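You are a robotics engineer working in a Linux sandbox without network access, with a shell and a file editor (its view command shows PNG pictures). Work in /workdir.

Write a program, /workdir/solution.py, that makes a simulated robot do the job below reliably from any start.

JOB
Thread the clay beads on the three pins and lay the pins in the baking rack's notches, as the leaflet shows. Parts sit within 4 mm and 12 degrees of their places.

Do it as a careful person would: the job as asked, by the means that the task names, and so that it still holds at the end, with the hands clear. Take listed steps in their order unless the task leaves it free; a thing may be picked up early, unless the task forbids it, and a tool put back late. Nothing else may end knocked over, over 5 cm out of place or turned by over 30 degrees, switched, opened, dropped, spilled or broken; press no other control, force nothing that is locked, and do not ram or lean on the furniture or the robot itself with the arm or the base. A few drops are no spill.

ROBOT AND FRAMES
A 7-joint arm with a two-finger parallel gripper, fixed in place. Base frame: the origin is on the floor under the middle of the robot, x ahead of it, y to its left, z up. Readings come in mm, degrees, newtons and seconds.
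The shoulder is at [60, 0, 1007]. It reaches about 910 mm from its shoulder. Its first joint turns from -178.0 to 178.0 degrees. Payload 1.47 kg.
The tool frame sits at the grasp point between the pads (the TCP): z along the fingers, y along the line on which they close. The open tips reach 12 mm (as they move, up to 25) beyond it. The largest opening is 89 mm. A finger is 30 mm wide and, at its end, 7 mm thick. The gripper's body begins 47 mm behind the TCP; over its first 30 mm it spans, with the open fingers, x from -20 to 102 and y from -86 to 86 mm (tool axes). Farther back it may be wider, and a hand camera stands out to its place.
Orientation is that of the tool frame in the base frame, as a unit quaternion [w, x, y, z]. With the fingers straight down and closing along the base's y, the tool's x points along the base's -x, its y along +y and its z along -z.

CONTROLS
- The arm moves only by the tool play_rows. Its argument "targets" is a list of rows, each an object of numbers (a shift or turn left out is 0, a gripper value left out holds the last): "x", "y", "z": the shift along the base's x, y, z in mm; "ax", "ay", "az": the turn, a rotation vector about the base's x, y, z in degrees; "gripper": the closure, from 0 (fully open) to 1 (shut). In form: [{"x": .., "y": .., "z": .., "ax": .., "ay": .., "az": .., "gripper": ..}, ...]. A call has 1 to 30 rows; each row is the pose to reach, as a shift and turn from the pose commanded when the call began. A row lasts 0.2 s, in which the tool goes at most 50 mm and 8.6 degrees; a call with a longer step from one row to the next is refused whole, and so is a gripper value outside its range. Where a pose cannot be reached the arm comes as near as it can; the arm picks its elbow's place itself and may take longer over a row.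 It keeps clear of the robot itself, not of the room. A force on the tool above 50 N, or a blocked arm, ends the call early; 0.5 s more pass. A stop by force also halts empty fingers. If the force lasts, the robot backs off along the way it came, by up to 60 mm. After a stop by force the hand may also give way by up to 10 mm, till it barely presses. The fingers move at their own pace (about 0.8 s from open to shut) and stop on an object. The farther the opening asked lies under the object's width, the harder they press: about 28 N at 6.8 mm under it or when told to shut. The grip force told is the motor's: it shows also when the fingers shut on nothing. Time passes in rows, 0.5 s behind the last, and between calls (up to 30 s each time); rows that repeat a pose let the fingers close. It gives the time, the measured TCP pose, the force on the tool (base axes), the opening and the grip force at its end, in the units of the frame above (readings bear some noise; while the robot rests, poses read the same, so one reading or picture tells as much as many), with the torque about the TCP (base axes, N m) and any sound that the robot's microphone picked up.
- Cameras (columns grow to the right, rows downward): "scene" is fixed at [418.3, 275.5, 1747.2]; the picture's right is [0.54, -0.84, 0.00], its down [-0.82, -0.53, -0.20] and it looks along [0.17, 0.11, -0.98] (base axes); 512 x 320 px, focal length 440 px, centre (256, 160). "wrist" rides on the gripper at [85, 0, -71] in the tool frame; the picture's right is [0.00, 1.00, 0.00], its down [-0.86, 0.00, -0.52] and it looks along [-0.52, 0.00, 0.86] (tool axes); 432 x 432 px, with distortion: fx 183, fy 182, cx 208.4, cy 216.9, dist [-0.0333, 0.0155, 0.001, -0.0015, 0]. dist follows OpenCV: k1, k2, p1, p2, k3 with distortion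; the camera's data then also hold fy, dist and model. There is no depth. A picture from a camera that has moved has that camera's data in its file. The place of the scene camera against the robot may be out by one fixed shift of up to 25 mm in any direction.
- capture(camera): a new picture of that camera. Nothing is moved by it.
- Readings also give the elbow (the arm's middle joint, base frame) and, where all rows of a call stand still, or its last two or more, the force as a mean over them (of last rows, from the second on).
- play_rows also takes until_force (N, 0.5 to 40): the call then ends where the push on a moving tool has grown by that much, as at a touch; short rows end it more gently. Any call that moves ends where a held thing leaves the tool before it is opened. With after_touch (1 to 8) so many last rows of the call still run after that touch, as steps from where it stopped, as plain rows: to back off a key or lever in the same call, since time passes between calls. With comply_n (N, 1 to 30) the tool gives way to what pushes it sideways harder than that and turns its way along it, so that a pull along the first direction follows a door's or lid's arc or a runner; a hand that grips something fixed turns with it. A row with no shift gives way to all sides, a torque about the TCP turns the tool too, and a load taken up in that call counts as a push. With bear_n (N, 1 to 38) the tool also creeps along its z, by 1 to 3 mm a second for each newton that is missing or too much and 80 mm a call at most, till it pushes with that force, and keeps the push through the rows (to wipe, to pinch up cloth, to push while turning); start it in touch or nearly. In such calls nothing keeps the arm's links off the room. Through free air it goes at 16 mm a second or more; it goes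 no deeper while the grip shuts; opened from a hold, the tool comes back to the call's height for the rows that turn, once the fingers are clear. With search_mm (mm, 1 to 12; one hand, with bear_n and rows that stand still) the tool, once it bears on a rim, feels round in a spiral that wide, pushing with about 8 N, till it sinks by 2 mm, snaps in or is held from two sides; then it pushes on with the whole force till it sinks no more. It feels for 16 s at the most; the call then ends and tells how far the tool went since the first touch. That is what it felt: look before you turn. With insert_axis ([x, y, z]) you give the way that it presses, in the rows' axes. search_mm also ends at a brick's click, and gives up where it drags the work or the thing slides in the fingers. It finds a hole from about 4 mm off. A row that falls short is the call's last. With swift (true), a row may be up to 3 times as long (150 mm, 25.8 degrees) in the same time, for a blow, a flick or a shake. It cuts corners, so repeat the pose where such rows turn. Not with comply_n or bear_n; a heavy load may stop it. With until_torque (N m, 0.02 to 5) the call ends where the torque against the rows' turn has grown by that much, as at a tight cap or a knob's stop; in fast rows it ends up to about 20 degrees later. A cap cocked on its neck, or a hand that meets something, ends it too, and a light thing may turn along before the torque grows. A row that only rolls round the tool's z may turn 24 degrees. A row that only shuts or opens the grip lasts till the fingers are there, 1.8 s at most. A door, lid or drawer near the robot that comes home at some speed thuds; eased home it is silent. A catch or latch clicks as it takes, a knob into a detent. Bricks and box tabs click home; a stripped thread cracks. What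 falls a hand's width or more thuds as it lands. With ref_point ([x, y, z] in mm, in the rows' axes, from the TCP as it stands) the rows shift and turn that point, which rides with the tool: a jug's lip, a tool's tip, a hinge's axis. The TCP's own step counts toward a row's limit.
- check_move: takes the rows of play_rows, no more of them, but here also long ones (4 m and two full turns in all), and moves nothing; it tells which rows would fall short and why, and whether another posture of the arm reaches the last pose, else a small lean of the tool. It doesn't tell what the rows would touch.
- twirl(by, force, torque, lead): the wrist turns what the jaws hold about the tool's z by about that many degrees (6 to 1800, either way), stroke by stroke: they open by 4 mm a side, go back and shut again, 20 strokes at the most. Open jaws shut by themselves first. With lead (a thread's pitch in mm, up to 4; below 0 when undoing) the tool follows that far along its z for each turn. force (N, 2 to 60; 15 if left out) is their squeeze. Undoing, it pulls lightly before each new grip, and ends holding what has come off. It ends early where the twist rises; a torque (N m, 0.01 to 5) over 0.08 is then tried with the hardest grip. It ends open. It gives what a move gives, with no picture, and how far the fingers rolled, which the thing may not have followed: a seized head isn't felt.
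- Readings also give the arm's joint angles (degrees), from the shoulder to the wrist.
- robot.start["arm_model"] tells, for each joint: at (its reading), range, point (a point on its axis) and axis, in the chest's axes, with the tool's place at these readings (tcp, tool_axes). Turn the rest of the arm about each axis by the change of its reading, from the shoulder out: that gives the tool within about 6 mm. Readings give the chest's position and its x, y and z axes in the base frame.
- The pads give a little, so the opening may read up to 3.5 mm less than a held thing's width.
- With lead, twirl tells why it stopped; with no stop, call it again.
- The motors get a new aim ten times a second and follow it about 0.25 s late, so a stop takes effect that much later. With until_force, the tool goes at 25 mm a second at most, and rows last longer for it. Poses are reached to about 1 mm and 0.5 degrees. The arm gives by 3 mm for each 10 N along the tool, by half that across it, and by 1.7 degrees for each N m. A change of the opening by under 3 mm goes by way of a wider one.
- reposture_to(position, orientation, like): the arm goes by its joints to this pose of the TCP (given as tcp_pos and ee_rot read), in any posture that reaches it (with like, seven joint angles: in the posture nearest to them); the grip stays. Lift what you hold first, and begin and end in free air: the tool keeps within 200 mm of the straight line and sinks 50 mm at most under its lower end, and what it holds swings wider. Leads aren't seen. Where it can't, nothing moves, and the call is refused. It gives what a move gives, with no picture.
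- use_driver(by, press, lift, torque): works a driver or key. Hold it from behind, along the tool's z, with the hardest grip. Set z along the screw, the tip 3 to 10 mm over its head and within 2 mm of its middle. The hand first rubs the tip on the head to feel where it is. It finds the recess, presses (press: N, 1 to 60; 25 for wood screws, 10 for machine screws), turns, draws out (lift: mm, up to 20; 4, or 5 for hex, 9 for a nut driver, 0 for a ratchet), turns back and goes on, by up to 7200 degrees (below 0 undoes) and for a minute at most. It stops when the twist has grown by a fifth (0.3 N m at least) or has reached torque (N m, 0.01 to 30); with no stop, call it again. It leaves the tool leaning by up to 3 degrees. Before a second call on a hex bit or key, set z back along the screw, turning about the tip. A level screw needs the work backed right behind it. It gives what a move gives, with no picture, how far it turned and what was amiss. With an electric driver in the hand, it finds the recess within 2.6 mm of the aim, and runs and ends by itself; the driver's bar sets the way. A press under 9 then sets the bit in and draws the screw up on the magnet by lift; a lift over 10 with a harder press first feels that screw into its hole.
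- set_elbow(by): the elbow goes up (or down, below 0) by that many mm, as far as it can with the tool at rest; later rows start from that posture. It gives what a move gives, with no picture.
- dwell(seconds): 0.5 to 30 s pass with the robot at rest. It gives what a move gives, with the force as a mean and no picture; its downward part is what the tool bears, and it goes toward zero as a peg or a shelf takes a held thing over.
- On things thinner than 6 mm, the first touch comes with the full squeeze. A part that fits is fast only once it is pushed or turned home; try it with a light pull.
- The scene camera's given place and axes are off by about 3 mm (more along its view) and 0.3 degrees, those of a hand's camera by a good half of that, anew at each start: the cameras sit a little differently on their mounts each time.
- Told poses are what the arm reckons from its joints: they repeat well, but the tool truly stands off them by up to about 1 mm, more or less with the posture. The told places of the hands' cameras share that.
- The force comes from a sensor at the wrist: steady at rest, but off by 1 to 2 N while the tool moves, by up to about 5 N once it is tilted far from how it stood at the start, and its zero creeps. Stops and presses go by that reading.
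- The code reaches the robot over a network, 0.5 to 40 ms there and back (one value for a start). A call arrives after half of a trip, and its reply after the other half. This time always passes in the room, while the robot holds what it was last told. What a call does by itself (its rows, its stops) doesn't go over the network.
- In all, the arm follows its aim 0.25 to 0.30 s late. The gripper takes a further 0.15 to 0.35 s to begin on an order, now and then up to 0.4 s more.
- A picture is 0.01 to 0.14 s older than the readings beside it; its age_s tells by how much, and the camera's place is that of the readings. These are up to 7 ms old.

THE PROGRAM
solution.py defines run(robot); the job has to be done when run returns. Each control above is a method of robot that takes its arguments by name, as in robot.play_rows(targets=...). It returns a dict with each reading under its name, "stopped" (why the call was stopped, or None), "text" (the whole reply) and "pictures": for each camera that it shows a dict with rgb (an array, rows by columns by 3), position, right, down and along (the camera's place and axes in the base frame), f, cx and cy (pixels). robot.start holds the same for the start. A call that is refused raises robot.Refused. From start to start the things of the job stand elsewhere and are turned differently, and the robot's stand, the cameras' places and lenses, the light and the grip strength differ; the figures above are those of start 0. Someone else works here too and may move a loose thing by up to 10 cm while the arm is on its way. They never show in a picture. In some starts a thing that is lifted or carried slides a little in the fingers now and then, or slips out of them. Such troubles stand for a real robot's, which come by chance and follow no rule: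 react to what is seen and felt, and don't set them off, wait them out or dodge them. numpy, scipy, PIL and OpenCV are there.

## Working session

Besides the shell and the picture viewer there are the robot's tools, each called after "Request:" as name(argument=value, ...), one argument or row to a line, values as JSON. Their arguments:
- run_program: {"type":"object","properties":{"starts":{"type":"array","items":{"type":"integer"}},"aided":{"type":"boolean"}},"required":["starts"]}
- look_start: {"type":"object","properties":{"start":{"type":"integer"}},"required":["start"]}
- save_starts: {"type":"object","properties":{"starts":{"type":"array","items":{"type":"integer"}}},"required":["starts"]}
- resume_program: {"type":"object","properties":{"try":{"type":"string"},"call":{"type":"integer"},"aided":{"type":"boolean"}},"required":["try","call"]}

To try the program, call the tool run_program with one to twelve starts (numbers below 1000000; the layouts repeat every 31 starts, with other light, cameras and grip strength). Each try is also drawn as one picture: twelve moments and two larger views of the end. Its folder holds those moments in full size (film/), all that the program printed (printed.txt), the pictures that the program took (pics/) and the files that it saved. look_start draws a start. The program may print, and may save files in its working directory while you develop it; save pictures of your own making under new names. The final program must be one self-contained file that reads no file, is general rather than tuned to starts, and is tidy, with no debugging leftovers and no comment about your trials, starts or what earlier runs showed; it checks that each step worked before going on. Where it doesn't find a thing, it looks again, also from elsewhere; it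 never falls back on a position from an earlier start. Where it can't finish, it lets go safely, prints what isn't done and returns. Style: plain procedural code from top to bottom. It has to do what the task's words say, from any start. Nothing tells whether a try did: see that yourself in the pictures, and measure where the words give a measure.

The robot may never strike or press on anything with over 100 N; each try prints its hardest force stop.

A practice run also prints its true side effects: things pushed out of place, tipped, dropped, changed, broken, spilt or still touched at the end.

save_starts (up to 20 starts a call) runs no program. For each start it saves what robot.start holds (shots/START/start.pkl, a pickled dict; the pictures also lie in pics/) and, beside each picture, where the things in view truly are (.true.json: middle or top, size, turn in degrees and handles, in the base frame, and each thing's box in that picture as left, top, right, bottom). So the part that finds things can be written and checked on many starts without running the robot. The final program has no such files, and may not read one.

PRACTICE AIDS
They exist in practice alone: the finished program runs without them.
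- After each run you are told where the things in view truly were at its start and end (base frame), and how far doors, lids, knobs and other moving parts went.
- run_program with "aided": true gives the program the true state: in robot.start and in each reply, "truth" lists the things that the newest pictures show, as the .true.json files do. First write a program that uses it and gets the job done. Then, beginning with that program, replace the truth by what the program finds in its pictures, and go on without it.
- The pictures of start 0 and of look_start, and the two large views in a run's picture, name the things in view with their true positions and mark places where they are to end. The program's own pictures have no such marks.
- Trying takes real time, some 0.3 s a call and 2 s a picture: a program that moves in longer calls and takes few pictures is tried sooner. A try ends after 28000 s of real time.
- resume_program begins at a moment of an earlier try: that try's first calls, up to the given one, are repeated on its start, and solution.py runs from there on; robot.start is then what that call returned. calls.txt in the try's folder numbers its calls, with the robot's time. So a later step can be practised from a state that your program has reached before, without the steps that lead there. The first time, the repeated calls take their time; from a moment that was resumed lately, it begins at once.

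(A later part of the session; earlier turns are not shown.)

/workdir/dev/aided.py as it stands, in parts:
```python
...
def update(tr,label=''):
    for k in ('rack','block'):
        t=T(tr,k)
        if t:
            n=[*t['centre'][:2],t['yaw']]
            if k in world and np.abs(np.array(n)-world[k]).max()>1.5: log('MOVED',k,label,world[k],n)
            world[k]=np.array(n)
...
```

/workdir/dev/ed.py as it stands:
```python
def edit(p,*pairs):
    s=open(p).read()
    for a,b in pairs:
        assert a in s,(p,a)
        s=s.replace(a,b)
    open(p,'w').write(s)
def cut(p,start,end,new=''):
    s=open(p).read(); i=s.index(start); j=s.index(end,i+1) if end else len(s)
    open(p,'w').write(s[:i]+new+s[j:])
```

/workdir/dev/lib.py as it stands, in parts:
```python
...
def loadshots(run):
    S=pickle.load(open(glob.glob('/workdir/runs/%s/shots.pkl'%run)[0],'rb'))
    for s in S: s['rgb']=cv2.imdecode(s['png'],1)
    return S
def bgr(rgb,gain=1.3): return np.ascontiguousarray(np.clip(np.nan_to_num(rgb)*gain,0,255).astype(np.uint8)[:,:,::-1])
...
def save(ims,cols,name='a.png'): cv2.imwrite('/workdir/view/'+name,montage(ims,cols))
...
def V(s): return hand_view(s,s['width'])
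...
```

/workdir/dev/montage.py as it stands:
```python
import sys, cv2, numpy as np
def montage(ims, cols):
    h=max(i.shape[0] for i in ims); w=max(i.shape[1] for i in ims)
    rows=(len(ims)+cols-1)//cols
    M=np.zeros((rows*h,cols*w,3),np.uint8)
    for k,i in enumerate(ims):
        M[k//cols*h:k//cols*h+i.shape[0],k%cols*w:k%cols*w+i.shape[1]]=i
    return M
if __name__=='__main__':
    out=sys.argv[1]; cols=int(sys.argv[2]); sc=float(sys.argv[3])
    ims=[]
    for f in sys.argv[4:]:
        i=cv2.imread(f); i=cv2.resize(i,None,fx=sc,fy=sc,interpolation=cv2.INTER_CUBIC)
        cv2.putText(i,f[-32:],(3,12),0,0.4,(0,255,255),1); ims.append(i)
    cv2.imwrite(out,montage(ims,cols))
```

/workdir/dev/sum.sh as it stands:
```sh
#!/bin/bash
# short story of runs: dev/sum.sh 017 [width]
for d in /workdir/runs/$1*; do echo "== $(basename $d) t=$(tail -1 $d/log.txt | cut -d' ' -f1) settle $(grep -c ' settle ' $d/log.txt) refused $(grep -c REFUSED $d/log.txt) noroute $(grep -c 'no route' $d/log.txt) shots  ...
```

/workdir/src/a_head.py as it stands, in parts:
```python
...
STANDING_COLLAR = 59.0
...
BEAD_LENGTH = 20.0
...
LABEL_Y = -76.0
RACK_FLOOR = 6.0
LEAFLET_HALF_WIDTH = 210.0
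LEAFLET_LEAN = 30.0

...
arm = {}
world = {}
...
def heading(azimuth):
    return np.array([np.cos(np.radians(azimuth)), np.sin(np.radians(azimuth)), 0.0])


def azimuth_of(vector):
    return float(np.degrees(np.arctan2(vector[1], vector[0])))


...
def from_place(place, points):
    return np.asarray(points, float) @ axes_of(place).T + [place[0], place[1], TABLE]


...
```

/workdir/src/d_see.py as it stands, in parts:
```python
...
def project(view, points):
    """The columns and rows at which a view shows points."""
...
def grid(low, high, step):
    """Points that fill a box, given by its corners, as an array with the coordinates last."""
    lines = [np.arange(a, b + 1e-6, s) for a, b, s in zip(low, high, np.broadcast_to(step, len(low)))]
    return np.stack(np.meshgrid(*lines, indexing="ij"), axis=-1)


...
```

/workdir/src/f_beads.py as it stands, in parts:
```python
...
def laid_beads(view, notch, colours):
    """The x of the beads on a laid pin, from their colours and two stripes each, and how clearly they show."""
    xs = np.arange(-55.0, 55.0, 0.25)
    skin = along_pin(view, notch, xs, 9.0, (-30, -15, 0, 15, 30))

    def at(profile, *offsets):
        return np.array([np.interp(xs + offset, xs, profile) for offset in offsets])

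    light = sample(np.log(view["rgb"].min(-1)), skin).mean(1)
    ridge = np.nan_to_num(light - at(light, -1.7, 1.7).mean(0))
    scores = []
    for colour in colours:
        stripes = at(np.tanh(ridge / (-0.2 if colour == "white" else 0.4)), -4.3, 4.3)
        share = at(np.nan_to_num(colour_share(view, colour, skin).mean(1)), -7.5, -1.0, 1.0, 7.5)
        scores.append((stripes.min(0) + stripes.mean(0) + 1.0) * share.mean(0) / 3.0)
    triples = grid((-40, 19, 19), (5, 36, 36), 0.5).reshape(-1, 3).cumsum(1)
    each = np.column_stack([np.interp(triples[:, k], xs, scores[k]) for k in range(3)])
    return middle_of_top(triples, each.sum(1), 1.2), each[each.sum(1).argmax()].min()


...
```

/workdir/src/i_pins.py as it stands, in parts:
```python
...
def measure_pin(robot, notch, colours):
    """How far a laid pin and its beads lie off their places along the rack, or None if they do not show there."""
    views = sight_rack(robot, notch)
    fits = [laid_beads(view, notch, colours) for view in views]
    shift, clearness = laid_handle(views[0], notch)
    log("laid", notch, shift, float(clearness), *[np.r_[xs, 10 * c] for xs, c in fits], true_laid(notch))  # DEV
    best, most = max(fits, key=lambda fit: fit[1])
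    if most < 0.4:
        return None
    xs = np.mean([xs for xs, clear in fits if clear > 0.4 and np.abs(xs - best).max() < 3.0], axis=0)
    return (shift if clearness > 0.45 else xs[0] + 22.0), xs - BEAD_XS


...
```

```bash
cd /workdir && cat > dev/e6.py <<'EOF'
exec(open('/workdir/dev/lib.py').read())
S=loadshots('017_start12')
ims=[]
for k in (65,66):
    s=S[k]; arm['camera shift']=s['shift']; world.update(s['world']); v=V(s)
    c=project(v,from_place(world['rack'],[0,50,34])).astype(int)
    im=bgr(v['whole'],1.0)[max(0,c[1]-90):c[1]+90,max(0,c[0]-90):c[0]+90]
    ims.append(cv2.resize(im,(540,540),interpolation=cv2.INTER_CUBIC))
save(ims,2)
EOF
python dev/e6.py
```

```text
(no output)
```

View /workdir/view/a.png

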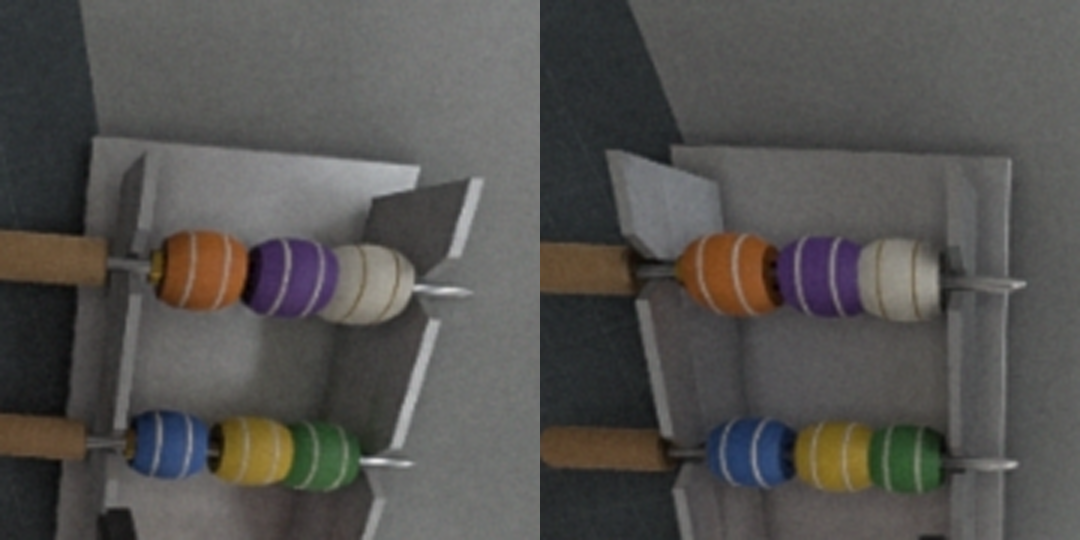

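```bash
cd /workdir && cat > /tmp/p.py <<'EOF'
exec(open('/workdir/dev/ed.py').read())
edit('src/f_beads.py',("""    triples = grid((-40, 19, 19), (5, 36, 36), 0.5).reshape(-1, 3).cumsum(1)
""","""    triples = grid((-40, 19, 19), (5, 36, 36), 0.5).reshape(-1, 3).cumsum(1)
    triples = triples[triples[:, 2] < RACK_WALL_X - BEAD_LENGTH / 2.0 + 2.0]
"""))
edit('src/a_head.py',("RACK_FLOOR = 6.0\n","RACK_FLOOR = 6.0\nRACK_WALL_X = 37.0\n"))
edit('src/i_pins.py',("""    best, most = max(fits, key=lambda fit: fit[1])
    if most < 0.4:
        return None
    xs = np.mean([xs for xs, clear in fits if clear > 0.4 and np.abs(xs - best).max() < 3.0], axis=0)
""","""    clear = sorted((xs for xs, score in fits if score > 0.4), key=np.ptp)
    if not clear:
        return None
    xs = np.mean([xs for xs in clear if np.abs(xs - clear[0]).max() < 3.5], axis=0)
"""))
EOF
python /tmp/p.py && dev/mk.sh
```

```text
(no output)
```

Request:
run_program(
  starts=[1,2,3,4,5,6,7,8,9,10],
  aided=true,
)

```text
start 1: the program ran to its end; ended at 144 s after 103 calls; force stops 0; side effects: none; picture: runs/018_start1/film.png
truly, at the start (base frame, mm): steel baking rack middle [619.0, -270.0, 763.0], turned -97.0 degrees; baking pin middle [617.0, -144.0, 818.0], turned -80.0 degrees; red clay bead middle [492.0, -302.0, 750.0], turned -164.0 degrees; white clay bead middle [677.0, -382.0, 750.0], turned 3.0 degrees; red clay bead middle [378.0, -309.0, 750.0], turned 95.0 degrees; baking pin middle [667.0, -135.0, 818.0], turned -80.0 degrees; blue clay bead middle [416.0, -548.0, 750.0], turned -122.0 degrees; yellow clay bead middle [520.0, -455.0, 750.0], turned -159.0 degrees; green clay bead middle [744.0, -336.0, 750.0], turned -97.0 degrees; baking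 pin middle [716.0, -126.0, 818.0], turned -80.0 degrees; orange clay bead middle [667.0, -508.0, 750.0], turned 27.0 degrees; purple clay bead middle [611.0, -403.0, 750.0], turned 48.0 degrees; white clay bead middle [500.0, -387.0, 750.0], turned 2.0 degrees
truly, at the end (base frame, mm): steel baking rack middle [619.0, -270.0, 763.0], turned -97.0 degrees; baking pin middle [618.0, -145.0, 818.0], turned -80.0 degrees; red clay bead middle [492.0, -302.0, 750.0], turned -164.0 degrees; white clay bead middle [618.0, -144.0, 849.0], turned -40.0 degrees; red clay bead middle [378.0, -309.0, 750.0], turned 95.0 degrees; baking pin middle [667.0, -135.0, 818.0], turned -80.0 degrees; blue clay bead middle [416.0, -548.0, 750.0], turned -122.0 degrees; yellow clay bead middle [520.0, -455.0, 750.0], turned -159.0 degrees; green clay bead middle [744.0, -336.0, 750.0], turned -97.0 degrees; baking pin middle [716.0, -126.0, 818.0], turned -80.0 degrees; orange clay bead middle [618.0, -145.0, 809.0], turned 15.0 degrees; purple clay bead middle [618.0, -145.0, 829.0], turned 30.0 degrees; white clay bead middle [500.0, -387.0, 750.0], turned 2.0 degrees; drilled pin block middle [667.0, -135.0, 754.0], turned -80.0 degrees; medium red clay log middle [625.0, 58.0, 760.0], turned 40.0 degrees; dark green clay log middle [541.0, 109.0, 760.0], turned -110.0 degrees
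Stopped: the threaded pin does not stand in the block
Not done: the pin with orange, purple, white in its notches
Not done: the pin with blue, yellow, green in its notches
Not done: the pin with red, white, red in its notches

start 2: the program ran to its end; ended at 174 s after 127 calls; force stops 0; side effects: none; picture: runs/018_start2/film.png
truly, at the start (base frame, mm): steel baking rack middle [610.0, 63.0, 763.0], turned -95.0 degrees; baking pin middle [572.0, 165.0, 818.0], turned -90.0 degrees; red clay bead middle [569.0, -53.0, 750.0], turned -141.0 degrees; white clay bead middle [622.0, -66.0, 750.0], turned 169.0 degrees; red clay bead middle [627.0, 236.0, 750.0], turned 107.0 degrees; baking pin middle [622.0, 165.0, 818.0], turned -90.0 degrees; blue clay bead middle [648.0, -24.0, 750.0], turned 136.0 degrees; yellow clay bead middle [421.0, -203.0, 750.0], turned -93.0 degrees; green clay bead middle [555.0, -106.0, 750.0], turned -129.0 degrees; baking pin middle [672.0, 165.0, 818.0], turned -90.0 degrees; orange clay bead middle [471.0, 109.0, 750.0], turned 16.0 degrees; purple clay bead middle [463.0, 8.0, 750.0], turned 173.0 degrees; white clay bead middle [694.0, -210.0, 750.0], turned 2.0 degrees; drilled pin block middle [622.0, 165.0, 754.0], turned -90.0 degrees; dark green clay log middle [541.0, 409.0, 760.0], turned -110.0 degrees; medium red clay log middle [625.0, 358.0, 760.0], turned 40.0 degrees
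truly, at the end (base frame, mm): steel baking rack middle [610.0, 63.0, 763.0], turned -95.0 degrees; baking pin middle [421.0, 148.0, 749.0], turned -70.0 degrees; red clay bead middle [569.0, -53.0, 750.0], turned -141.0 degrees; white clay bead middle [622.0, -66.0, 750.0], turned 169.0 degrees; red clay bead middle [627.0, 236.0, 750.0], turned 107.0 degrees; baking pin middle [622.0, 165.0, 818.0], turned -90.0 degrees; blue clay bead middle [648.0, -24.0, 750.0], turned 136.0 degrees; yellow clay bead middle [421.0, -203.0, 750.0], turned -93.0 degrees; green clay bead middle [555.0, -106.0, 750.0], turned -129.0 degrees; baking pin middle [672.0, 165.0, 818.0], turned -90.0 degrees; orange clay bead middle [413.0, 144.0, 750.0], turned -65.0 degrees; purple clay bead middle [432.0, 151.0, 750.0], turned 114.0 degrees; white clay bead middle [450.0, 159.0, 750.0], turned -65.0 degrees; drilled pin block middle [622.0, 165.0, 754.0], turned -90.0 degrees; bead leaflet middle [835.0, 36.0, 873.0], turned -85.0 degrees
Stopped: the hand finds no way to the rack's notches
Not done: the pin with orange, purple, white in its notches
Not done: the pin with blue, yellow, green in its notches
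Not done: the pin with red, white, red in its notches

start 3: the program ran to its end; ended at 549 s after 391 calls; force stops 0; side effects: none; picture: runs/018_start3/film.png
truly, at the start (base frame, mm): steel baking rack middle [494.0, -244.0, 763.0], turned 88.0 degrees; baking pin middle [622.0, 1.0, 818.0], turned -111.0 degrees; red clay bead middle [650.0, -199.0, 750.0], turned -1.0 degrees; white clay bead middle [480.0, -115.0, 750.0], turned 158.0 degrees; red clay bead middle [523.0, -99.0, 750.0], turned -119.0 degrees; baking pin middle [669.0, -17.0, 818.0], turned -111.0 degrees; blue clay bead middle [561.0, -399.0, 750.0], turned -106.0 degrees; yellow clay bead middle [599.0, -476.0, 750.0], turned 18.0 degrees; green clay bead middle [623.0, -435.0, 750.0], turned 98.0 degrees; baking pin middle [716.0, -35.0, 818.0], turned -111.0 degrees; orange clay bead middle [702.0, -405.0, 750.0], turned 91.0 degrees; purple clay bead middle [651.0, -137.0, 750.0], turned 114.0 degrees; white clay bead middle [705.0, -176.0, 750.0], turned 134.0 degrees; dark green clay log middle [541.0, 209.0, 760.0], turned -110.0 degrees; medium red clay log middle [625.0, 158.0, 760.0], turned 40.0 degrees; small red clay log middle [512.0, 308.0, 760.0], turned -35.0 degrees
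truly, at the end (base frame, mm): steel baking rack middle [494.0, -244.0, 763.0], turned 88.0 degrees; baking pin middle [444.0, -253.0, 774.0], turned -2.0 degrees; red clay bead middle [545.0, -222.0, 773.0], turned -2.0 degrees; white clay bead middle [544.0, -242.0, 773.0], turned 178.0 degrees; red clay bead middle [543.0, -265.0, 773.0], turned -2.0 degrees; baking pin middle [494.0, -255.0, 774.0], turned -2.0 degrees; blue clay bead middle [494.0, -264.0, 773.0], turned -2.0 degrees; yellow clay bead middle [494.0, -240.0, 773.0], turned 178.0 degrees; green clay bead middle [495.0, -220.0, 773.0], turned 178.0 degrees; baking pin middle [544.0, -256.0, 774.0], turned -2.0 degrees; orange clay bead middle [444.0, -262.0, 773.0], turned 178.0 degrees; purple clay bead middle [445.0, -238.0, 773.0], turned 178.0 degrees; white clay bead middle [445.0, -218.0, 773.0], turned 178.0 degrees; drilled pin block middle [669.0, -17.0, 754.0], turned -111.0 degrees; bead leaflet middle [876.0, -185.0, 873.0], turned -90.0 degrees; medium red clay log middle [625.0, 158.0, 760.0], turned 40.0 degrees
Done: the pin with orange, purple, white in its notches
Done: the pin with blue, yellow, green in its notches
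Done: the pin with red, white, red in its notches

start 4: the program ran to its end; ended at 141 s after 100 calls; force stops 0; side effects: none; picture: runs/018_start4/film.png
truly, at the start (base frame, mm): steel baking rack middle [632.0, -218.0, 763.0], turned -21.0 degrees; baking pin middle [566.0, 9.0, 818.0], turned -93.0 degrees; red clay bead middle [593.0, -65.0, 750.0], turned 28.0 degrees; white clay bead middle [414.0, -131.0, 750.0], turned -133.0 degrees; red clay bead middle [679.0, -407.0, 750.0], turned 90.0 degrees; baking pin middle [616.0, 6.0, 818.0], turned -93.0 degrees; blue clay bead middle [477.0, -233.0, 750.0], turned 148.0 degrees; yellow clay bead middle [466.0, -99.0, 750.0], turned 144.0 degrees; green clay bead middle [744.0, -237.0, 750.0], turned 73.0 degrees; baking pin middle [666.0, 4.0, 818.0], turned -93.0 degrees; orange clay bead middle [613.0, -400.0, 750.0], turned 14.0 degrees; purple clay bead middle [558.0, -441.0, 750.0], turned 56.0 degrees; white clay bead middle [461.0, -432.0, 750.0], turned -142.0 degrees; drilled pin block middle [616.0, 6.0, 754.0], turned -93.0 degrees; dark green clay log middle [541.0, 209.0, 760.0], turned -110.0 degrees; medium red clay log middle [625.0, 158.0, 760.0], turned 40.0 degrees
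truly, at the end (base frame, mm): steel baking rack middle [632.0, -218.0, 763.0], turned -21.0 degrees; baking pin middle [566.0, 9.0, 818.0], turned -93.0 degrees; red clay bead middle [593.0, -65.0, 750.0], turned 28.0 degrees; white clay bead middle [414.0, -131.0, 750.0], turned -133.0 degrees; red clay bead middle [679.0, -407.0, 750.0], turned 90.0 degrees; baking pin middle [616.0, 6.0, 818.0], turned -93.0 degrees; blue clay bead middle [477.0, -233.0, 750.0], turned 148.0 degrees; green clay bead middle [744.0, -237.0, 750.0], turned 73.0 degrees; baking pin middle [666.0, 4.0, 818.0], turned -93.0 degrees; orange clay bead middle [567.0, 9.0, 809.0], turned 11.0 degrees; purple clay bead middle [566.0, 9.0, 829.0], turned 58.0 degrees; white clay bead middle [567.0, 9.0, 849.0], turned -134.0 degrees; drilled pin block middle [616.0, 6.0, 754.0], turned -93.0 degrees; bead leaflet middle [879.0, -210.0, 873.0], turned -90.0 degrees; medium red clay log middle [625.0, 158.0, 760.0], turned 40.0 degrees
Stopped: the hand finds no way to take the pin to its notches
Not done: the pin with orange, purple, white in its notches
Not done: the pin with blue, yellow, green in its notches
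Not done: the pin with red, white, red in its notches

start 5: the program ran to its end; ended at 147 s after 102 calls; force stops 0; side effects: none; picture: runs/018_start5/film.png
truly, at the start (base frame, mm): steel baking rack middle [606.0, -107.0, 763.0], turned 72.0 degrees; baking pin middle [605.0, 48.0, 818.0], turned -103.0 degrees; red clay bead middle [770.0, -226.0, 750.0], turned -129.0 degrees; white clay bead middle [642.0, -365.0, 750.0], turned 3.0 degrees; red clay bead middle [783.0, -112.0, 750.0], turned -130.0 degrees; baking pin middle [653.0, 37.0, 818.0], turned -103.0 degrees; blue clay bead middle [618.0, -325.0, 750.0], turned -136.0 degrees; yellow clay bead middle [437.0, -168.0, 750.0], turned -92.0 degrees; green clay bead middle [739.0, -159.0, 750.0], turned 164.0 degrees; baking pin middle [702.0, 25.0, 818.0], turned -103.0 degrees; orange clay bead middle [686.0, -225.0, 750.0], turned 58.0 degrees; purple clay bead middle [561.0, -212.0, 750.0], turned 47.0 degrees; white clay bead middle [679.0, -314.0, 750.0], turned 0.0 degrees; drilled pin block middle [653.0, 37.0, 754.0], turned -103.0 degrees
truly, at the end (base frame, mm): steel baking rack middle [606.0, -107.0, 763.0], turned 72.0 degrees; baking pin middle [605.0, 48.0, 818.0], turned -103.0 degrees; red clay bead middle [770.0, -226.0, 750.0], turned -129.0 degrees; white clay bead middle [605.0, 48.0, 849.0], turned 10.0 degrees; red clay bead middle [783.0, -112.0, 750.0], turned -130.0 degrees; baking pin middle [653.0, 37.0, 818.0], turned -103.0 degrees; blue clay bead middle [618.0, -325.0, 750.0], turned -136.0 degrees; yellow clay bead middle [437.0, -168.0, 750.0], turned -92.0 degrees; green clay bead middle [739.0, -159.0, 750.0], turned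 164.0 degrees; baking pin middle [702.0, 25.0, 818.0], turned -103.0 degrees; orange clay bead middle [605.0, 47.0, 809.0], turned 23.0 degrees; purple clay bead middle [605.0, 47.0, 829.0], turned 35.0 degrees; white clay bead middle [679.0, -314.0, 750.0], turned 0.0 degrees; drilled pin block middle [653.0, 37.0, 754.0], turned -103.0 degrees
Stopped: the threaded pin does not stand in the block
Not done: the pin with orange, purple, white in its notches
Not done: the pin with blue, yellow, green in its notches
Not done: the pin with red, white, red in its notches

start 6: the program ran to its end; ended at 144 s after 102 calls; force stops 0; side effects: none; picture: runs/018_start6/film.png
truly, at the start (base frame, mm): steel baking rack middle [608.0, -221.0, 763.0], turned 167.0 degrees; baking pin middle [579.0, -73.0, 818.0], turned -63.0 degrees; red clay bead middle [464.0, -132.0, 750.0], turned 34.0 degrees; white clay bead middle [580.0, -348.0, 750.0], turned -153.0 degrees; red clay bead middle [376.0, -121.0, 750.0], turned -92.0 degrees; baking pin middle [624.0, -50.0, 818.0], turned -63.0 degrees; blue clay bead middle [485.0, -233.0, 750.0], turned 92.0 degrees; yellow clay bead middle [419.0, -309.0, 750.0], turned 94.0 degrees; green clay bead middle [562.0, -412.0, 750.0], turned -140.0 degrees; baking pin middle [668.0, -28.0, 818.0], turned -63.0 degrees; orange clay bead middle [640.0, -385.0, 750.0], turned 150.0 degrees; purple clay bead middle [505.0, -45.0, 750.0], turned -18.0 degrees; white clay bead middle [502.0, -333.0, 750.0], turned -40.0 degrees; drilled pin block middle [624.0, -50.0, 754.0], turned -63.0 degrees; medium red clay log middle [625.0, 158.0, 760.0], turned 40.0 degrees; dark green clay log middle [541.0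, 209.0, 760.0], turned -110.0 degrees
truly, at the end (base frame, mm): steel baking rack middle [608.0, -221.0, 763.0], turned 167.0 degrees; baking pin middle [579.0, -73.0, 818.0], turned -63.0 degrees; red clay bead middle [464.0, -132.0, 750.0], turned 34.0 degrees; white clay bead middle [580.0, -348.0, 750.0], turned -153.0 degrees; red clay bead middle [376.0, -121.0, 750.0], turned -92.0 degrees; baking pin middle [624.0, -50.0, 818.0], turned -63.0 degrees; blue clay bead middle [485.0, -233.0, 750.0], turned 92.0 degrees; yellow clay bead middle [419.0, -309.0, 750.0], turned 94.0 degrees; green clay bead middle [562.0, -412.0, 750.0], turned -140.0 degrees; baking pin middle [668.0, -28.0, 818.0], turned -63.0 degrees; orange clay bead middle [580.0, -73.0, 809.0], turned 135.0 degrees; purple clay bead middle [579.0, -73.0, 829.0], turned -50.0 degrees; white clay bead middle [580.0, -74.0, 849.0], turned -49.0 degrees; drilled pin block middle [624.0, -50.0, 754.0], turned -63.0 degrees; bead leaflet middle [853.0, -146.0, 873.0], turned -89.0 degrees; medium red clay log middle [625.0, 158.0, 760.0], turned 40.0 degrees
Stopped: the threaded pin does not stand in the block
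Not done: the pin with orange, purple, white in its notches
Not done: the pin with blue, yellow, green in its notches
Not done: the pin with red, white, red in its notches

start 7: the program ran to its end; ended at 150 s after 106 calls; force stops 0; side effects: none; picture: runs/018_start7/film.png
truly, at the start (base frame, mm): steel baking rack middle [581.0, -122.0, 763.0], turned -179.0 degrees; baking pin middle [564.0, 58.0, 818.0], turned -96.0 degrees; red clay bead middle [394.0, -242.0, 750.0], turned -105.0 degrees; white clay bead middle [669.0, -282.0, 750.0], turned -77.0 degrees; red clay bead middle [433.0, -162.0, 750.0], turned 39.0 degrees; baking pin middle [614.0, 53.0, 818.0], turned -96.0 degrees; blue clay bead middle [680.0, -58.0, 750.0], turned 54.0 degrees; yellow clay bead middle [664.0, -351.0, 750.0], turned 110.0 degrees; green clay bead middle [533.0, -289.0, 750.0], turned 176.0 degrees; baking pin middle [664.0, 48.0, 818.0], turned -96.0 degrees; orange clay bead middle [605.0, -432.0, 750.0], turned -49.0 degrees; purple clay bead middle [607.0, -274.0, 750.0], turned -25.0 degrees; white clay bead middle [693.0, -124.0, 750.0], turned -134.0 degrees; drilled pin block middle [614.0, 53.0, 754.0], turned -96.0 degrees; medium red clay log middle [625.0, 208.0, 760.0], turned 40.0 degrees; dark green clay log middle [541.0, 259.0, 760.0], turned -110.0 degrees
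truly, at the end (base frame, mm): steel baking rack middle [581.0, -122.0, 763.0], turned -179.0 degrees; baking pin middle [565.0, 58.0, 818.0], turned -96.0 degrees; red clay bead middle [394.0, -242.0, 750.0], turned -105.0 degrees; white clay bead middle [565.0, 58.0, 849.0], turned -85.0 degrees; red clay bead middle [433.0, -162.0, 750.0], turned 39.0 degrees; baking pin middle [614.0, 53.0, 818.0], turned -96.0 degrees; blue clay bead middle [680.0, -58.0, 750.0], turned 54.0 degrees; yellow clay bead middle [664.0, -351.0, 750.0], turned 110.0 degrees; green clay bead middle [533.0, -289.0, 750.0], turned 176.0 degrees; baking pin middle [664.0, 48.0, 818.0], turned -96.0 degrees; orange clay bead middle [566.0, 58.0, 809.0], turned -36.0 degrees; purple clay bead middle [565.0, 58.0, 829.0], turned -32.0 degrees; white clay bead middle [693.0, -124.0, 750.0], turned -134.0 degrees; drilled pin block middle [614.0, 53.0, 754.0], turned -96.0 degrees; bead leaflet middle [867.0, -178.0, 873.0], turned -90.0 degrees
Stopped: the threaded pin does not stand in the block
Not done: the pin with orange, purple, white in its notches
Not done: the pin with blue, yellow, green in its notches
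Not done: the pin with red, white, red in its notches

start 8: the program ran to its end; ended at 147 s after 100 calls; force stops 0; side effects: none; picture: runs/018_start8/film.png
truly, at the start (base frame, mm): steel baking rack middle [685.0, -131.0, 763.0], turned -77.0 degrees; baking pin middle [615.0, 2.0, 818.0], turned -64.0 degrees; red clay bead middle [629.0, -279.0, 750.0], turned -46.0 degrees; white clay bead middle [611.0, -340.0, 750.0], turned 152.0 degrees; red clay bead middle [805.0, -341.0, 750.0], turned 101.0 degrees; baking pin middle [660.0, 24.0, 818.0], turned -64.0 degrees; blue clay bead middle [698.0, -438.0, 750.0], turned 19.0 degrees; yellow clay bead middle [679.0, -290.0, 750.0], turned -84.0 degrees; green clay bead middle [600.0, -226.0, 750.0], turned -174.0 degrees; baking pin middle [705.0, 45.0, 818.0], turned -64.0 degrees; orange clay bead middle [730.0, -230.0, 750.0], turned 22.0 degrees; purple clay bead middle [493.0, -261.0, 750.0], turned -67.0 degrees; white clay bead middle [490.0, -178.0, 750.0], turned 132.0 degrees; dark green clay log middle [591.0, 259.0, 760.0], turned -110.0 degrees; drilled pin block middle [660.0, 24.0, 754.0], turned -64.0 degrees; medium red clay log middle [675.0, 208.0, 760.0], turned 40.0 degrees
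truly, at the end (base frame, mm): steel baking rack middle [685.0, -131.0, 763.0], turned -77.0 degrees; baking pin middle [615.0, 2.0, 818.0], turned -64.0 degrees; red clay bead middle [629.0, -279.0, 750.0], turned -46.0 degrees; white clay bead middle [616.0, 2.0, 849.0], turned 143.0 degrees; red clay bead middle [805.0, -341.0, 750.0], turned 101.0 degrees; baking pin middle [660.0, 24.0, 818.0], turned -64.0 degrees; blue clay bead middle [698.0, -438.0, 750.0], turned 19.0 degrees; yellow clay bead middle [679.0, -290.0, 750.0], turned -84.0 degrees; green clay bead middle [600.0, -226.0, 750.0], turned -174.0 degrees; baking pin middle [705.0, 45.0, 818.0], turned -64.0 degrees; orange clay bead middle [616.0, 2.0, 809.0], turned -18.0 degrees; purple clay bead middle [616.0, 2.0, 829.0], turned -76.0 degrees; white clay bead middle [490.0, -178.0, 750.0], turned 132.0 degrees; drilled pin block middle [660.0, 24.0, 754.0], turned -64.0 degrees; bead leaflet middle [907.0, -86.0, 873.0], turned -91.0 degrees
Stopped: the threaded pin does not stand in the block
Not done: the pin with orange, purple, white in its notches
Not done: the pin with blue, yellow, green in its notches
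Not done: the pin with red, white, red in its notches

start 9: the program ran to its end; ended at 544 s after 394 calls; force stops 0; side effects: none; picture: runs/018_start9/film.png
truly, at the start (base frame, mm): steel baking rack middle [701.0, -57.0, 763.0], turned -82.0 degrees; baking pin middle [661.0, 61.0, 818.0], turned -88.0 degrees; red clay bead middle [660.0, -220.0, 750.0], turned -27.0 degrees; white clay bead middle [568.0, 115.0, 750.0], turned 48.0 degrees; red clay bead middle [683.0, -173.0, 750.0], turned -137.0 degrees; baking pin middle [711.0, 63.0, 818.0], turned -88.0 degrees; blue clay bead middle [576.0, -7.0, 750.0], turned 19.0 degrees; yellow clay bead middle [485.0, -66.0, 750.0], turned -30.0 degrees; green clay bead middle [674.0, -305.0, 750.0], turned -84.0 degrees; baking pin middle [761.0, 64.0, 818.0], turned -88.0 degrees; orange clay bead middle [783.0, -240.0, 750.0], turned 20.0 degrees; purple clay bead middle [459.0, -198.0, 750.0], turned 173.0 degrees; white clay bead middle [614.0, -310.0, 750.0], turned 94.0 degrees; dark green clay log middle [591.0, 359.0, 760.0], turned -110.0 degrees; small red clay log middle [562.0, 458.0, 760.0], turned -35.0 degrees; medium red clay log middle [675.0, 308.0, 760.0], turned 40.0 degrees
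truly, at the end (base frame, mm): steel baking rack middle [701.0, -57.0, 763.0], turned -82.0 degrees; baking pin middle [749.0, -40.0, 774.0], turned -172.0 degrees; red clay bead middle [648.0, -45.0, 773.0], turned -172.0 degrees; white clay bead middle [754.0, -74.0, 773.0], turned 8.0 degrees; red clay bead middle [655.0, -88.0, 773.0], turned -172.0 degrees; baking pin middle [699.0, -47.0, 774.0], turned -172.0 degrees; blue clay bead middle [698.0, -38.0, 773.0], turned -172.0 degrees; yellow clay bead middle [701.0, -62.0, 773.0], turned -172.0 degrees; green clay bead middle [704.0, -82.0, 773.0], turned -172.0 degrees; baking pin middle [650.0, -53.0, 774.0], turned -172.0 degrees; orange clay bead middle [748.0, -31.0, 773.0], turned 8.0 degrees; purple clay bead middle [751.0, -54.0, 773.0], turned -172.0 degrees; white clay bead middle [652.0, -68.0, 773.0], turned 8.0 degrees; drilled pin block middle [711.0, 63.0, 754.0], turned -88.0 degrees; bead leaflet middle [915.0, -4.0, 873.0], turned -90.0 degrees
Done: the pin with orange, purple, white in its notches
Done: the pin with blue, yellow, green in its notches
Done: the pin with red, white, red in its notches

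start 10: the program ran to its end; ended at 537 s after 381 calls; force stops 0; side effects: none; picture: runs/018_start10/film.png
truly, at the start (base frame, mm): steel baking rack middle [433.0, -82.0, 763.0], turned 144.0 degrees; baking pin middle [572.0, 85.0, 818.0], turned -76.0 degrees; red clay bead middle [626.0, -9.0, 750.0], turned 84.0 degrees; white clay bead middle [553.0, -189.0, 750.0], turned -119.0 degrees; red clay bead middle [668.0, -59.0, 750.0], turned -92.0 degrees; baking pin middle [621.0, 97.0, 818.0], turned -76.0 degrees; blue clay bead middle [598.0, -92.0, 750.0], turned 87.0 degrees; yellow clay bead middle [627.0, -276.0, 750.0], turned 113.0 degrees; green clay bead middle [676.0, -246.0, 750.0], turned -80.0 degrees; baking pin middle [669.0, 109.0, 818.0], turned -76.0 degrees; orange clay bead middle [739.0, -215.0, 750.0], turned -77.0 degrees; purple clay bead middle [692.0, -14.0, 750.0], turned 27.0 degrees; white clay bead middle [591.0, -332.0, 750.0], turned -90.0 degrees; drilled pin block middle [621.0, 97.0, 754.0], turned -76.0 degrees
truly, at the end (base frame, mm): steel baking rack middle [433.0, -82.0, 763.0], turned 144.0 degrees; baking pin middle [414.0, -129.0, 774.0], turned 54.0 degrees; red clay bead middle [444.0, -27.0, 773.0], turned -126.0 degrees; white clay bead middle [385.0, -109.0, 773.0], turned 54.0 degrees; red clay bead middle [479.0, -53.0, 773.0], turned 54.0 degrees; baking pin middle [443.0, -89.0, 774.0], turned 54.0 degrees; blue clay bead middle [450.0, -94.0, 773.0], turned -126.0 degrees; yellow clay bead middle [430.0, -79.0, 773.0], turned -126.0 degrees; green clay bead middle [414.0, -68.0, 773.0], turned 53.0 degrees; baking pin middle [472.0, -48.0, 774.0], turned 54.0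 degrees; white clay bead middle [460.0, -39.0, 773.0], turned 54.0 degrees; drilled pin block middle [621.0, 98.0, 754.0], turned -76.0 degrees; bead leaflet middle [876.0, -85.0, 873.0], turned -90.0 degrees
Done: the pin with orange, purple, white in its notches
Done: the pin with blue, yellow, green in its notches
Done: the pin with red, white, red in its notches
```

```bash
cd /workdir; for s in 1 5 6 7 8; do grep " stack " runs/018_start$s/log.txt | tail -1; done; grep -h " stack " runs/017*/log.txt runs/018_start{2,3,4,9,10}/log.txt
cat > dev/e6.py <<'EOF'
exec(open('/workdir/dev/lib.py').read())
ims=[]
for r in (1,5,6,7,8):
  S=loadshots('018_start%d'%r)
  for s in S[-2:]:
    arm['camera shift']=s['shift']; world.update(s['world']); v=V(s)
    hole=[h for h,b in world['standing'].items() if len(b)==3][0]
    c=project(v,from_place(world['block'],[0,hole,90])).astype(int)
    im=bgr(v['whole'],1.0)
    for k in range(3):
        centre = from_place(world["block"], [0.0, hole, STANDING_COLLAR + BEAD_LENGTH * (k + 0.5)])
        front = centre + 10.0 * heading(azimuth_of(v["position"] - centre))
        p=project(v,front); cv2.circle(im,tuple(p.astype(int).tolist()),1,(0,0,255),-1)
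    im=im[max(0,c[1]-45):c[1]+45,max(0,c[0]-45):c[0]+45]
    ims.append(cv2.resize(im,(270,270),interpolation=cv2.INTER_CUBIC))
save(ims,4)
EOF
python dev/e6.py
```

```text
141 stack [8.5, 0.1, 9.9, 8.0, 0.4, 10.0]
144 stack [8.7, 0.6, 9.9, 8.3, 1.1, 10.0]
141 stack [8.4, 2.4, 9.9, 8.6, 2.1, 9.9]
147 stack [9.0, 0.5, 9.9, 9.0, 1.3, 10.0]
144 stack [8.9, 0.1, 9.9, 8.9, 0.9, 10.0]
146 stack [9.9, 5.0, 9.9, 9.4, 7.4, 10.0]
329 stack [5.8, 7.9, 4.4, 5.6, 8.0, 6.7]
515 stack [8.7, 9.4, 9.5, 8.0, 9.7, 9.6]
140 stack [8.8, 1.1, 9.9, 9.7, 3.2, 10.0]
306 stack [8.3, 7.7, 6.3, 7.4, 7.8, 6.6]
470 stack [8.6, 9.1, 9.0, 8.0, 9.4, 9.4]
132 stack [9.2, 4.7, 9.9, 9.5, 7.0, 10.0]
292 stack [5.0, 7.8, 6.0, 5.1, 8.7, 5.1]
453 stack [8.0, 8.5, 8.5, 7.5, 9.6, 9.1]
146 stack [8.8, 1.6, 9.9, 8.5, 3.3, 10.0]
144 stack [8.8, 0.6, 9.9, 9.3, 3.2, 10.0]
310 stack [4.2, 7.7, 5.3, 5.3, 7.0, 6.1]
479 stack [7.8, 9.1, 8.2, 6.8, 9.0, 8.3]
137 stack [8.4, 3.6, 10.0, 8.7, 3.5, 10.0]
147 stack [8.7, 7.6, 9.9, 8.8, 7.6, 10.0]
315 stack [5.8, 7.7, 6.7, 4.7, 7.5, 6.7]
476 stack [9.3, 9.7, 9.3, 9.0, 9.9, 9.8]
141 stack [9.2, 7.4, 9.9, 8.5, 5.1, 10.0]
302 stack [5.7, 7.7, 4.6, 5.2, 7.3, 5.0]
466 stack [8.8, 9.3, 9.2, 7.3, 9.4, 8.5]
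```

View /workdir/view/a.png

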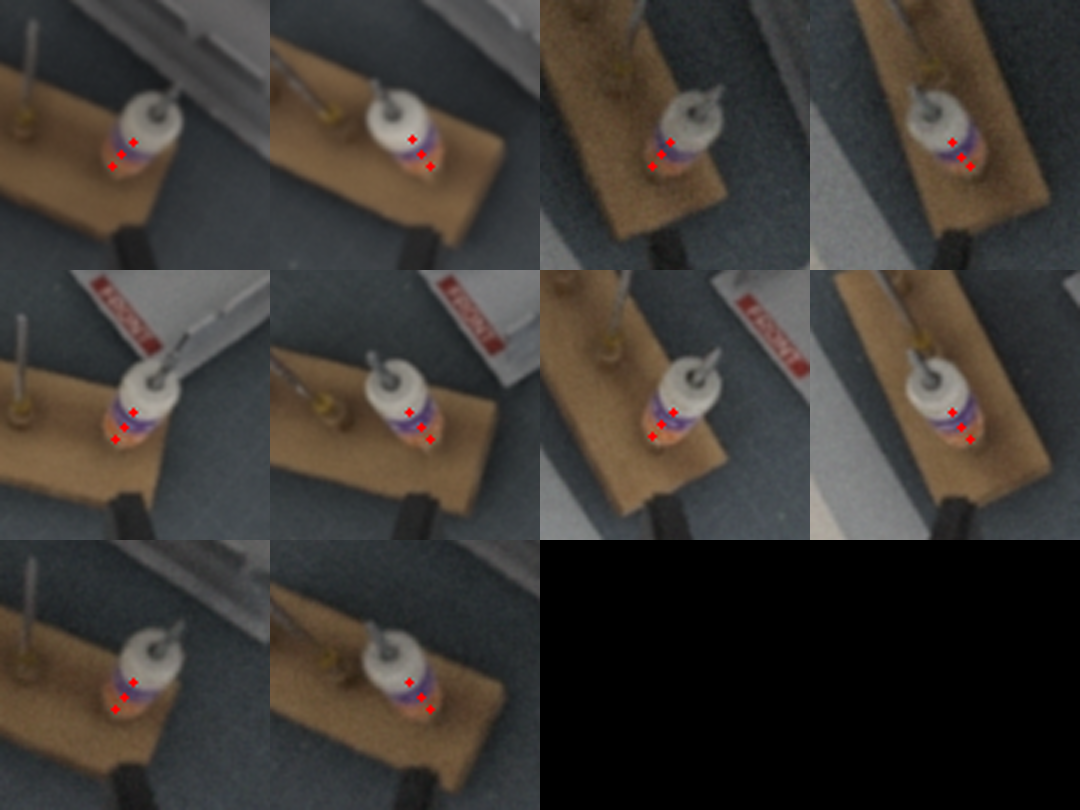

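```bash
cd /workdir && echo 2; sed -n '/ stack /,$p' runs/018_start2/log.txt | cut -c1-200; echo 4; sed -n '/ stack /,$p' runs/018_start4/log.txt | cut -c1-200; dev/sum.sh 018
```

```text
2
146 stack [8.8, 1.6, 9.9, 8.5, 3.3, 10.0]
148 grip 20.00 20.10 0.10 [-0.9, -0.8, -1.2]
148 leg [30.0, -18.0, 1.0, 145.0, -60.0, 40.0, 97.0]
149 at [484.1, 148.5, 980.0, -22.2, 45.0, -0.0] [-0.6, -0.2, -0.5, -0.1, -0.0, -0.1] [30.0, -18.0, 1.0, 145.0, -60.0, 40.0, 97.0] [-1.0, -0.8, -0.8] 20.10 
149 leg [17.0, 24.0, 0.0, 160.0, -0.0, -79.0, -0.0]
152 at [514.3, 145.0, 916.9, 17.7, 75.0, 0.0] [-0.1, -0.1, -0.2, 0.2, -0.0, 0.2] [17.0, 24.0, 1.0, 160.0, -0.0, -79.0, 0.0] [-1.3, -1.2, -1.2] 20.10 
152 reached [562.0, 160.2, 891.9, 17.7, 75.0, 0.0] 31.97
155 at [562.0, 160.2, 891.9, 17.7, 75.0, 0.0] [-0.3, 0.3, -0.3, 0.0, 0.2, -0.2] [17.0, 32.0, 1.0, 149.0, 0.0, -77.0, -0.0] [-1.2, -1.0, -1.5] 20.10 
156 grip 0.00 3.40 21.20 [-1.2, -0.8, -1.5]
158 at [552.4, 157.2, 966.9, 17.7, 75.0, 0.0] [-0.2, 0.1, -0.3, 0.1, 0.1, -0.2] [17.0, 14.0, 1.0, 156.0, 0.0, -65.0, -0.0] [-1.3, -1.0, -1.6] 3.40 
158 leg [17.0, -3.0, 0.0, 157.0, -0.0, -49.0, 0.0]
159 at [552.4, 157.2, 1040.0, 17.7, 75.0, -0.1] [-0.3, -0.0, -0.2, -0.0, 0.2, -0.1] [17.0, -3.0, 1.0, 157.0, 0.0, -49.0, -0.0] [-1.4, -1.2, -1.8] 3.40 
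159 leg [18.0, 9.0, 0.0, 103.0, -0.0, 68.0, -0.0]
159 REFUSED [555.4, 158.2, 985.0, 17.7, 0.0, 0.0] it found no way there; nothing moved
159 leg [17.0, 5.0, 0.0, 122.0, -0.0, 27.0, -0.0]
161 at [608.0, 175.1, 965.2, 17.7, 26.3, 0.0] [-0.1, -0.3, 0.4, -0.2, 0.0, -0.1] [16.0, 5.0, 1.0, 122.0, -0.0, 27.0, 0.0] [-0.7, -0.1, -1.3] 3.40 
161 leg [18.0, 9.0, 0.0, 103.0, -0.0, 68.0, -0.0]
163 at [555.4, 158.2, 985.0, 17.7, 0.0, 0.0] [0.3, 0.0, 0.4, -0.1, -0.1, -0.1] [16.0, 9.0, 1.0, 103.0, -0.0, 68.0, 0.0] [-0.2, 0.6, -0.6] 3.40 
163 reached [555.4, 158.2, 985.0, 17.7, 0.0, 0.0] 90.61
163 NO REACH
163 leg [22.0, 17.0, 0.0, 121.0, -0.0, 50.0, 0.0]
164 at [490.0, 171.4, 814.7, 21.7, -8.0, 0.0] [0.6, 0.0, 0.4, -0.1, 0.0, -0.2] [18.0, 17.0, 4.0, 121.0, -2.0, 50.0, 1.0] [-0.3, 0.6, -0.2] 3.40 
164 reached [490.0, 171.4, 764.7, 21.7, -8.0, 0.0] 30.71
164 PUT DOWN
166 at [490.0, 171.4, 778.7, 21.7, -8.0, 0.0] [0.0, -0.1, -0.2, -0.1, -0.1, -0.1] [21.0, 21.0, 1.0, 122.0, -1.0, 45.0, 1.0] [0.0, 0.6, -0.1] 3.40 
170 SHORT [490.0, 171.4, 761.7, 21.7, -8.0, 0.0] [0.0, -0.3, 5.0, -0.1, 0.2, -0.0] [21.0, 23.0, 1.0, 122.0, -0.0, 43.0, 0.0] [-0.4, 0.8, 0.7] 3.40 stopped in row 15: the force on the tool changed by a
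171 grip 38.00 38.00 0.00 [0.1, 0.8, 0.2]
172 at [490.0, 171.4, 814.7, 21.7, -8.0, 0.0] [-0.4, 0.4, 0.5, 0.4, -0.1, -0.1] [21.0, 17.0, 1.0, 121.0, -1.0, 50.0, 0.0] [0.0, 0.5, 0.3] 38.00 
172 leg [0.0, -23.0, 0.0, 136.0, 0.0, 37.0, -0.0]
174 at [530.0, 4.2, 1060.0, 0.5, 30.0, 0.0] [-0.2, -0.2, 0.1, -0.0, 0.0, -0.0] [1.0, -23.0, -0.0, 136.0, -0.0, 37.0, 0.0] [-0.7, -0.4, -1.0] 38.00 
4
137 stack [8.4, 3.6, 10.0, 8.7, 3.5, 10.0]
138 grip 20.00 20.10 0.20 [0.0, 0.0, -0.1]
138 NO REACH
138 leg [-19.0, -23.0, -0.0, 136.0, -0.0, 37.0, 0.0]
141 at [504.1, -153.8, 1060.0, -19.1, 30.0, 0.0] [-0.0, 0.2, 0.0, -0.1, 0.1, -0.1] [-19.0, -23.0, -0.0, 136.0, -1.0, 37.0, 1.0] [-0.2, 0.0, -0.1] 20.10 
== 018_start1 t=144 settle 3 refused 2 noroute 0 shots 18 slides 0
== 018_start10 t=537 settle 0 refused 3 noroute 5 shots 69 slides 3
== 018_start2 t=174 settle 2 refused 9 noroute 0 shots 18 slides 0
46 SHORT [467.1, 216.4, 864.4, 10.7, 28.8, 9.4] [-3.1, 4.9, -0.3, 0.9, 0.1, -0.3] [25.0, -3.0, 3.0, 154.0, -6.0, -1.0, 24.0] [-6.2, 8.8, -2.4] 19.80 
163 NO REACH
164 PUT DOWN
== 018_start3 t=549 settle 2 refused 4 noroute 0 shots 69 slides 3
== 018_start4 t=141 settle 0 refused 1 noroute 4 shots 18 slides 0
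138 NO REACH
== 018_start5 t=147 settle 0 refused 4 noroute 0 shots 18 slides 0
== 018_start6 t=144 settle 1 refused 4 noroute 0 shots 18 slides 0
== 018_start7 t=150 settle 0 refused 1 noroute 0 shots 20 slides 0
36 GONE orange [605.1, -431.5, 750.0]
39 SEARCH orange
== 018_start8 t=147 settle 1 refused 2 noroute 0 shots 18 slides 0
== 018_start9 t=544 settle 4 refused 5 noroute 0 shots 69 slides 3
423 EARLY STOP 14.98 57.00
```

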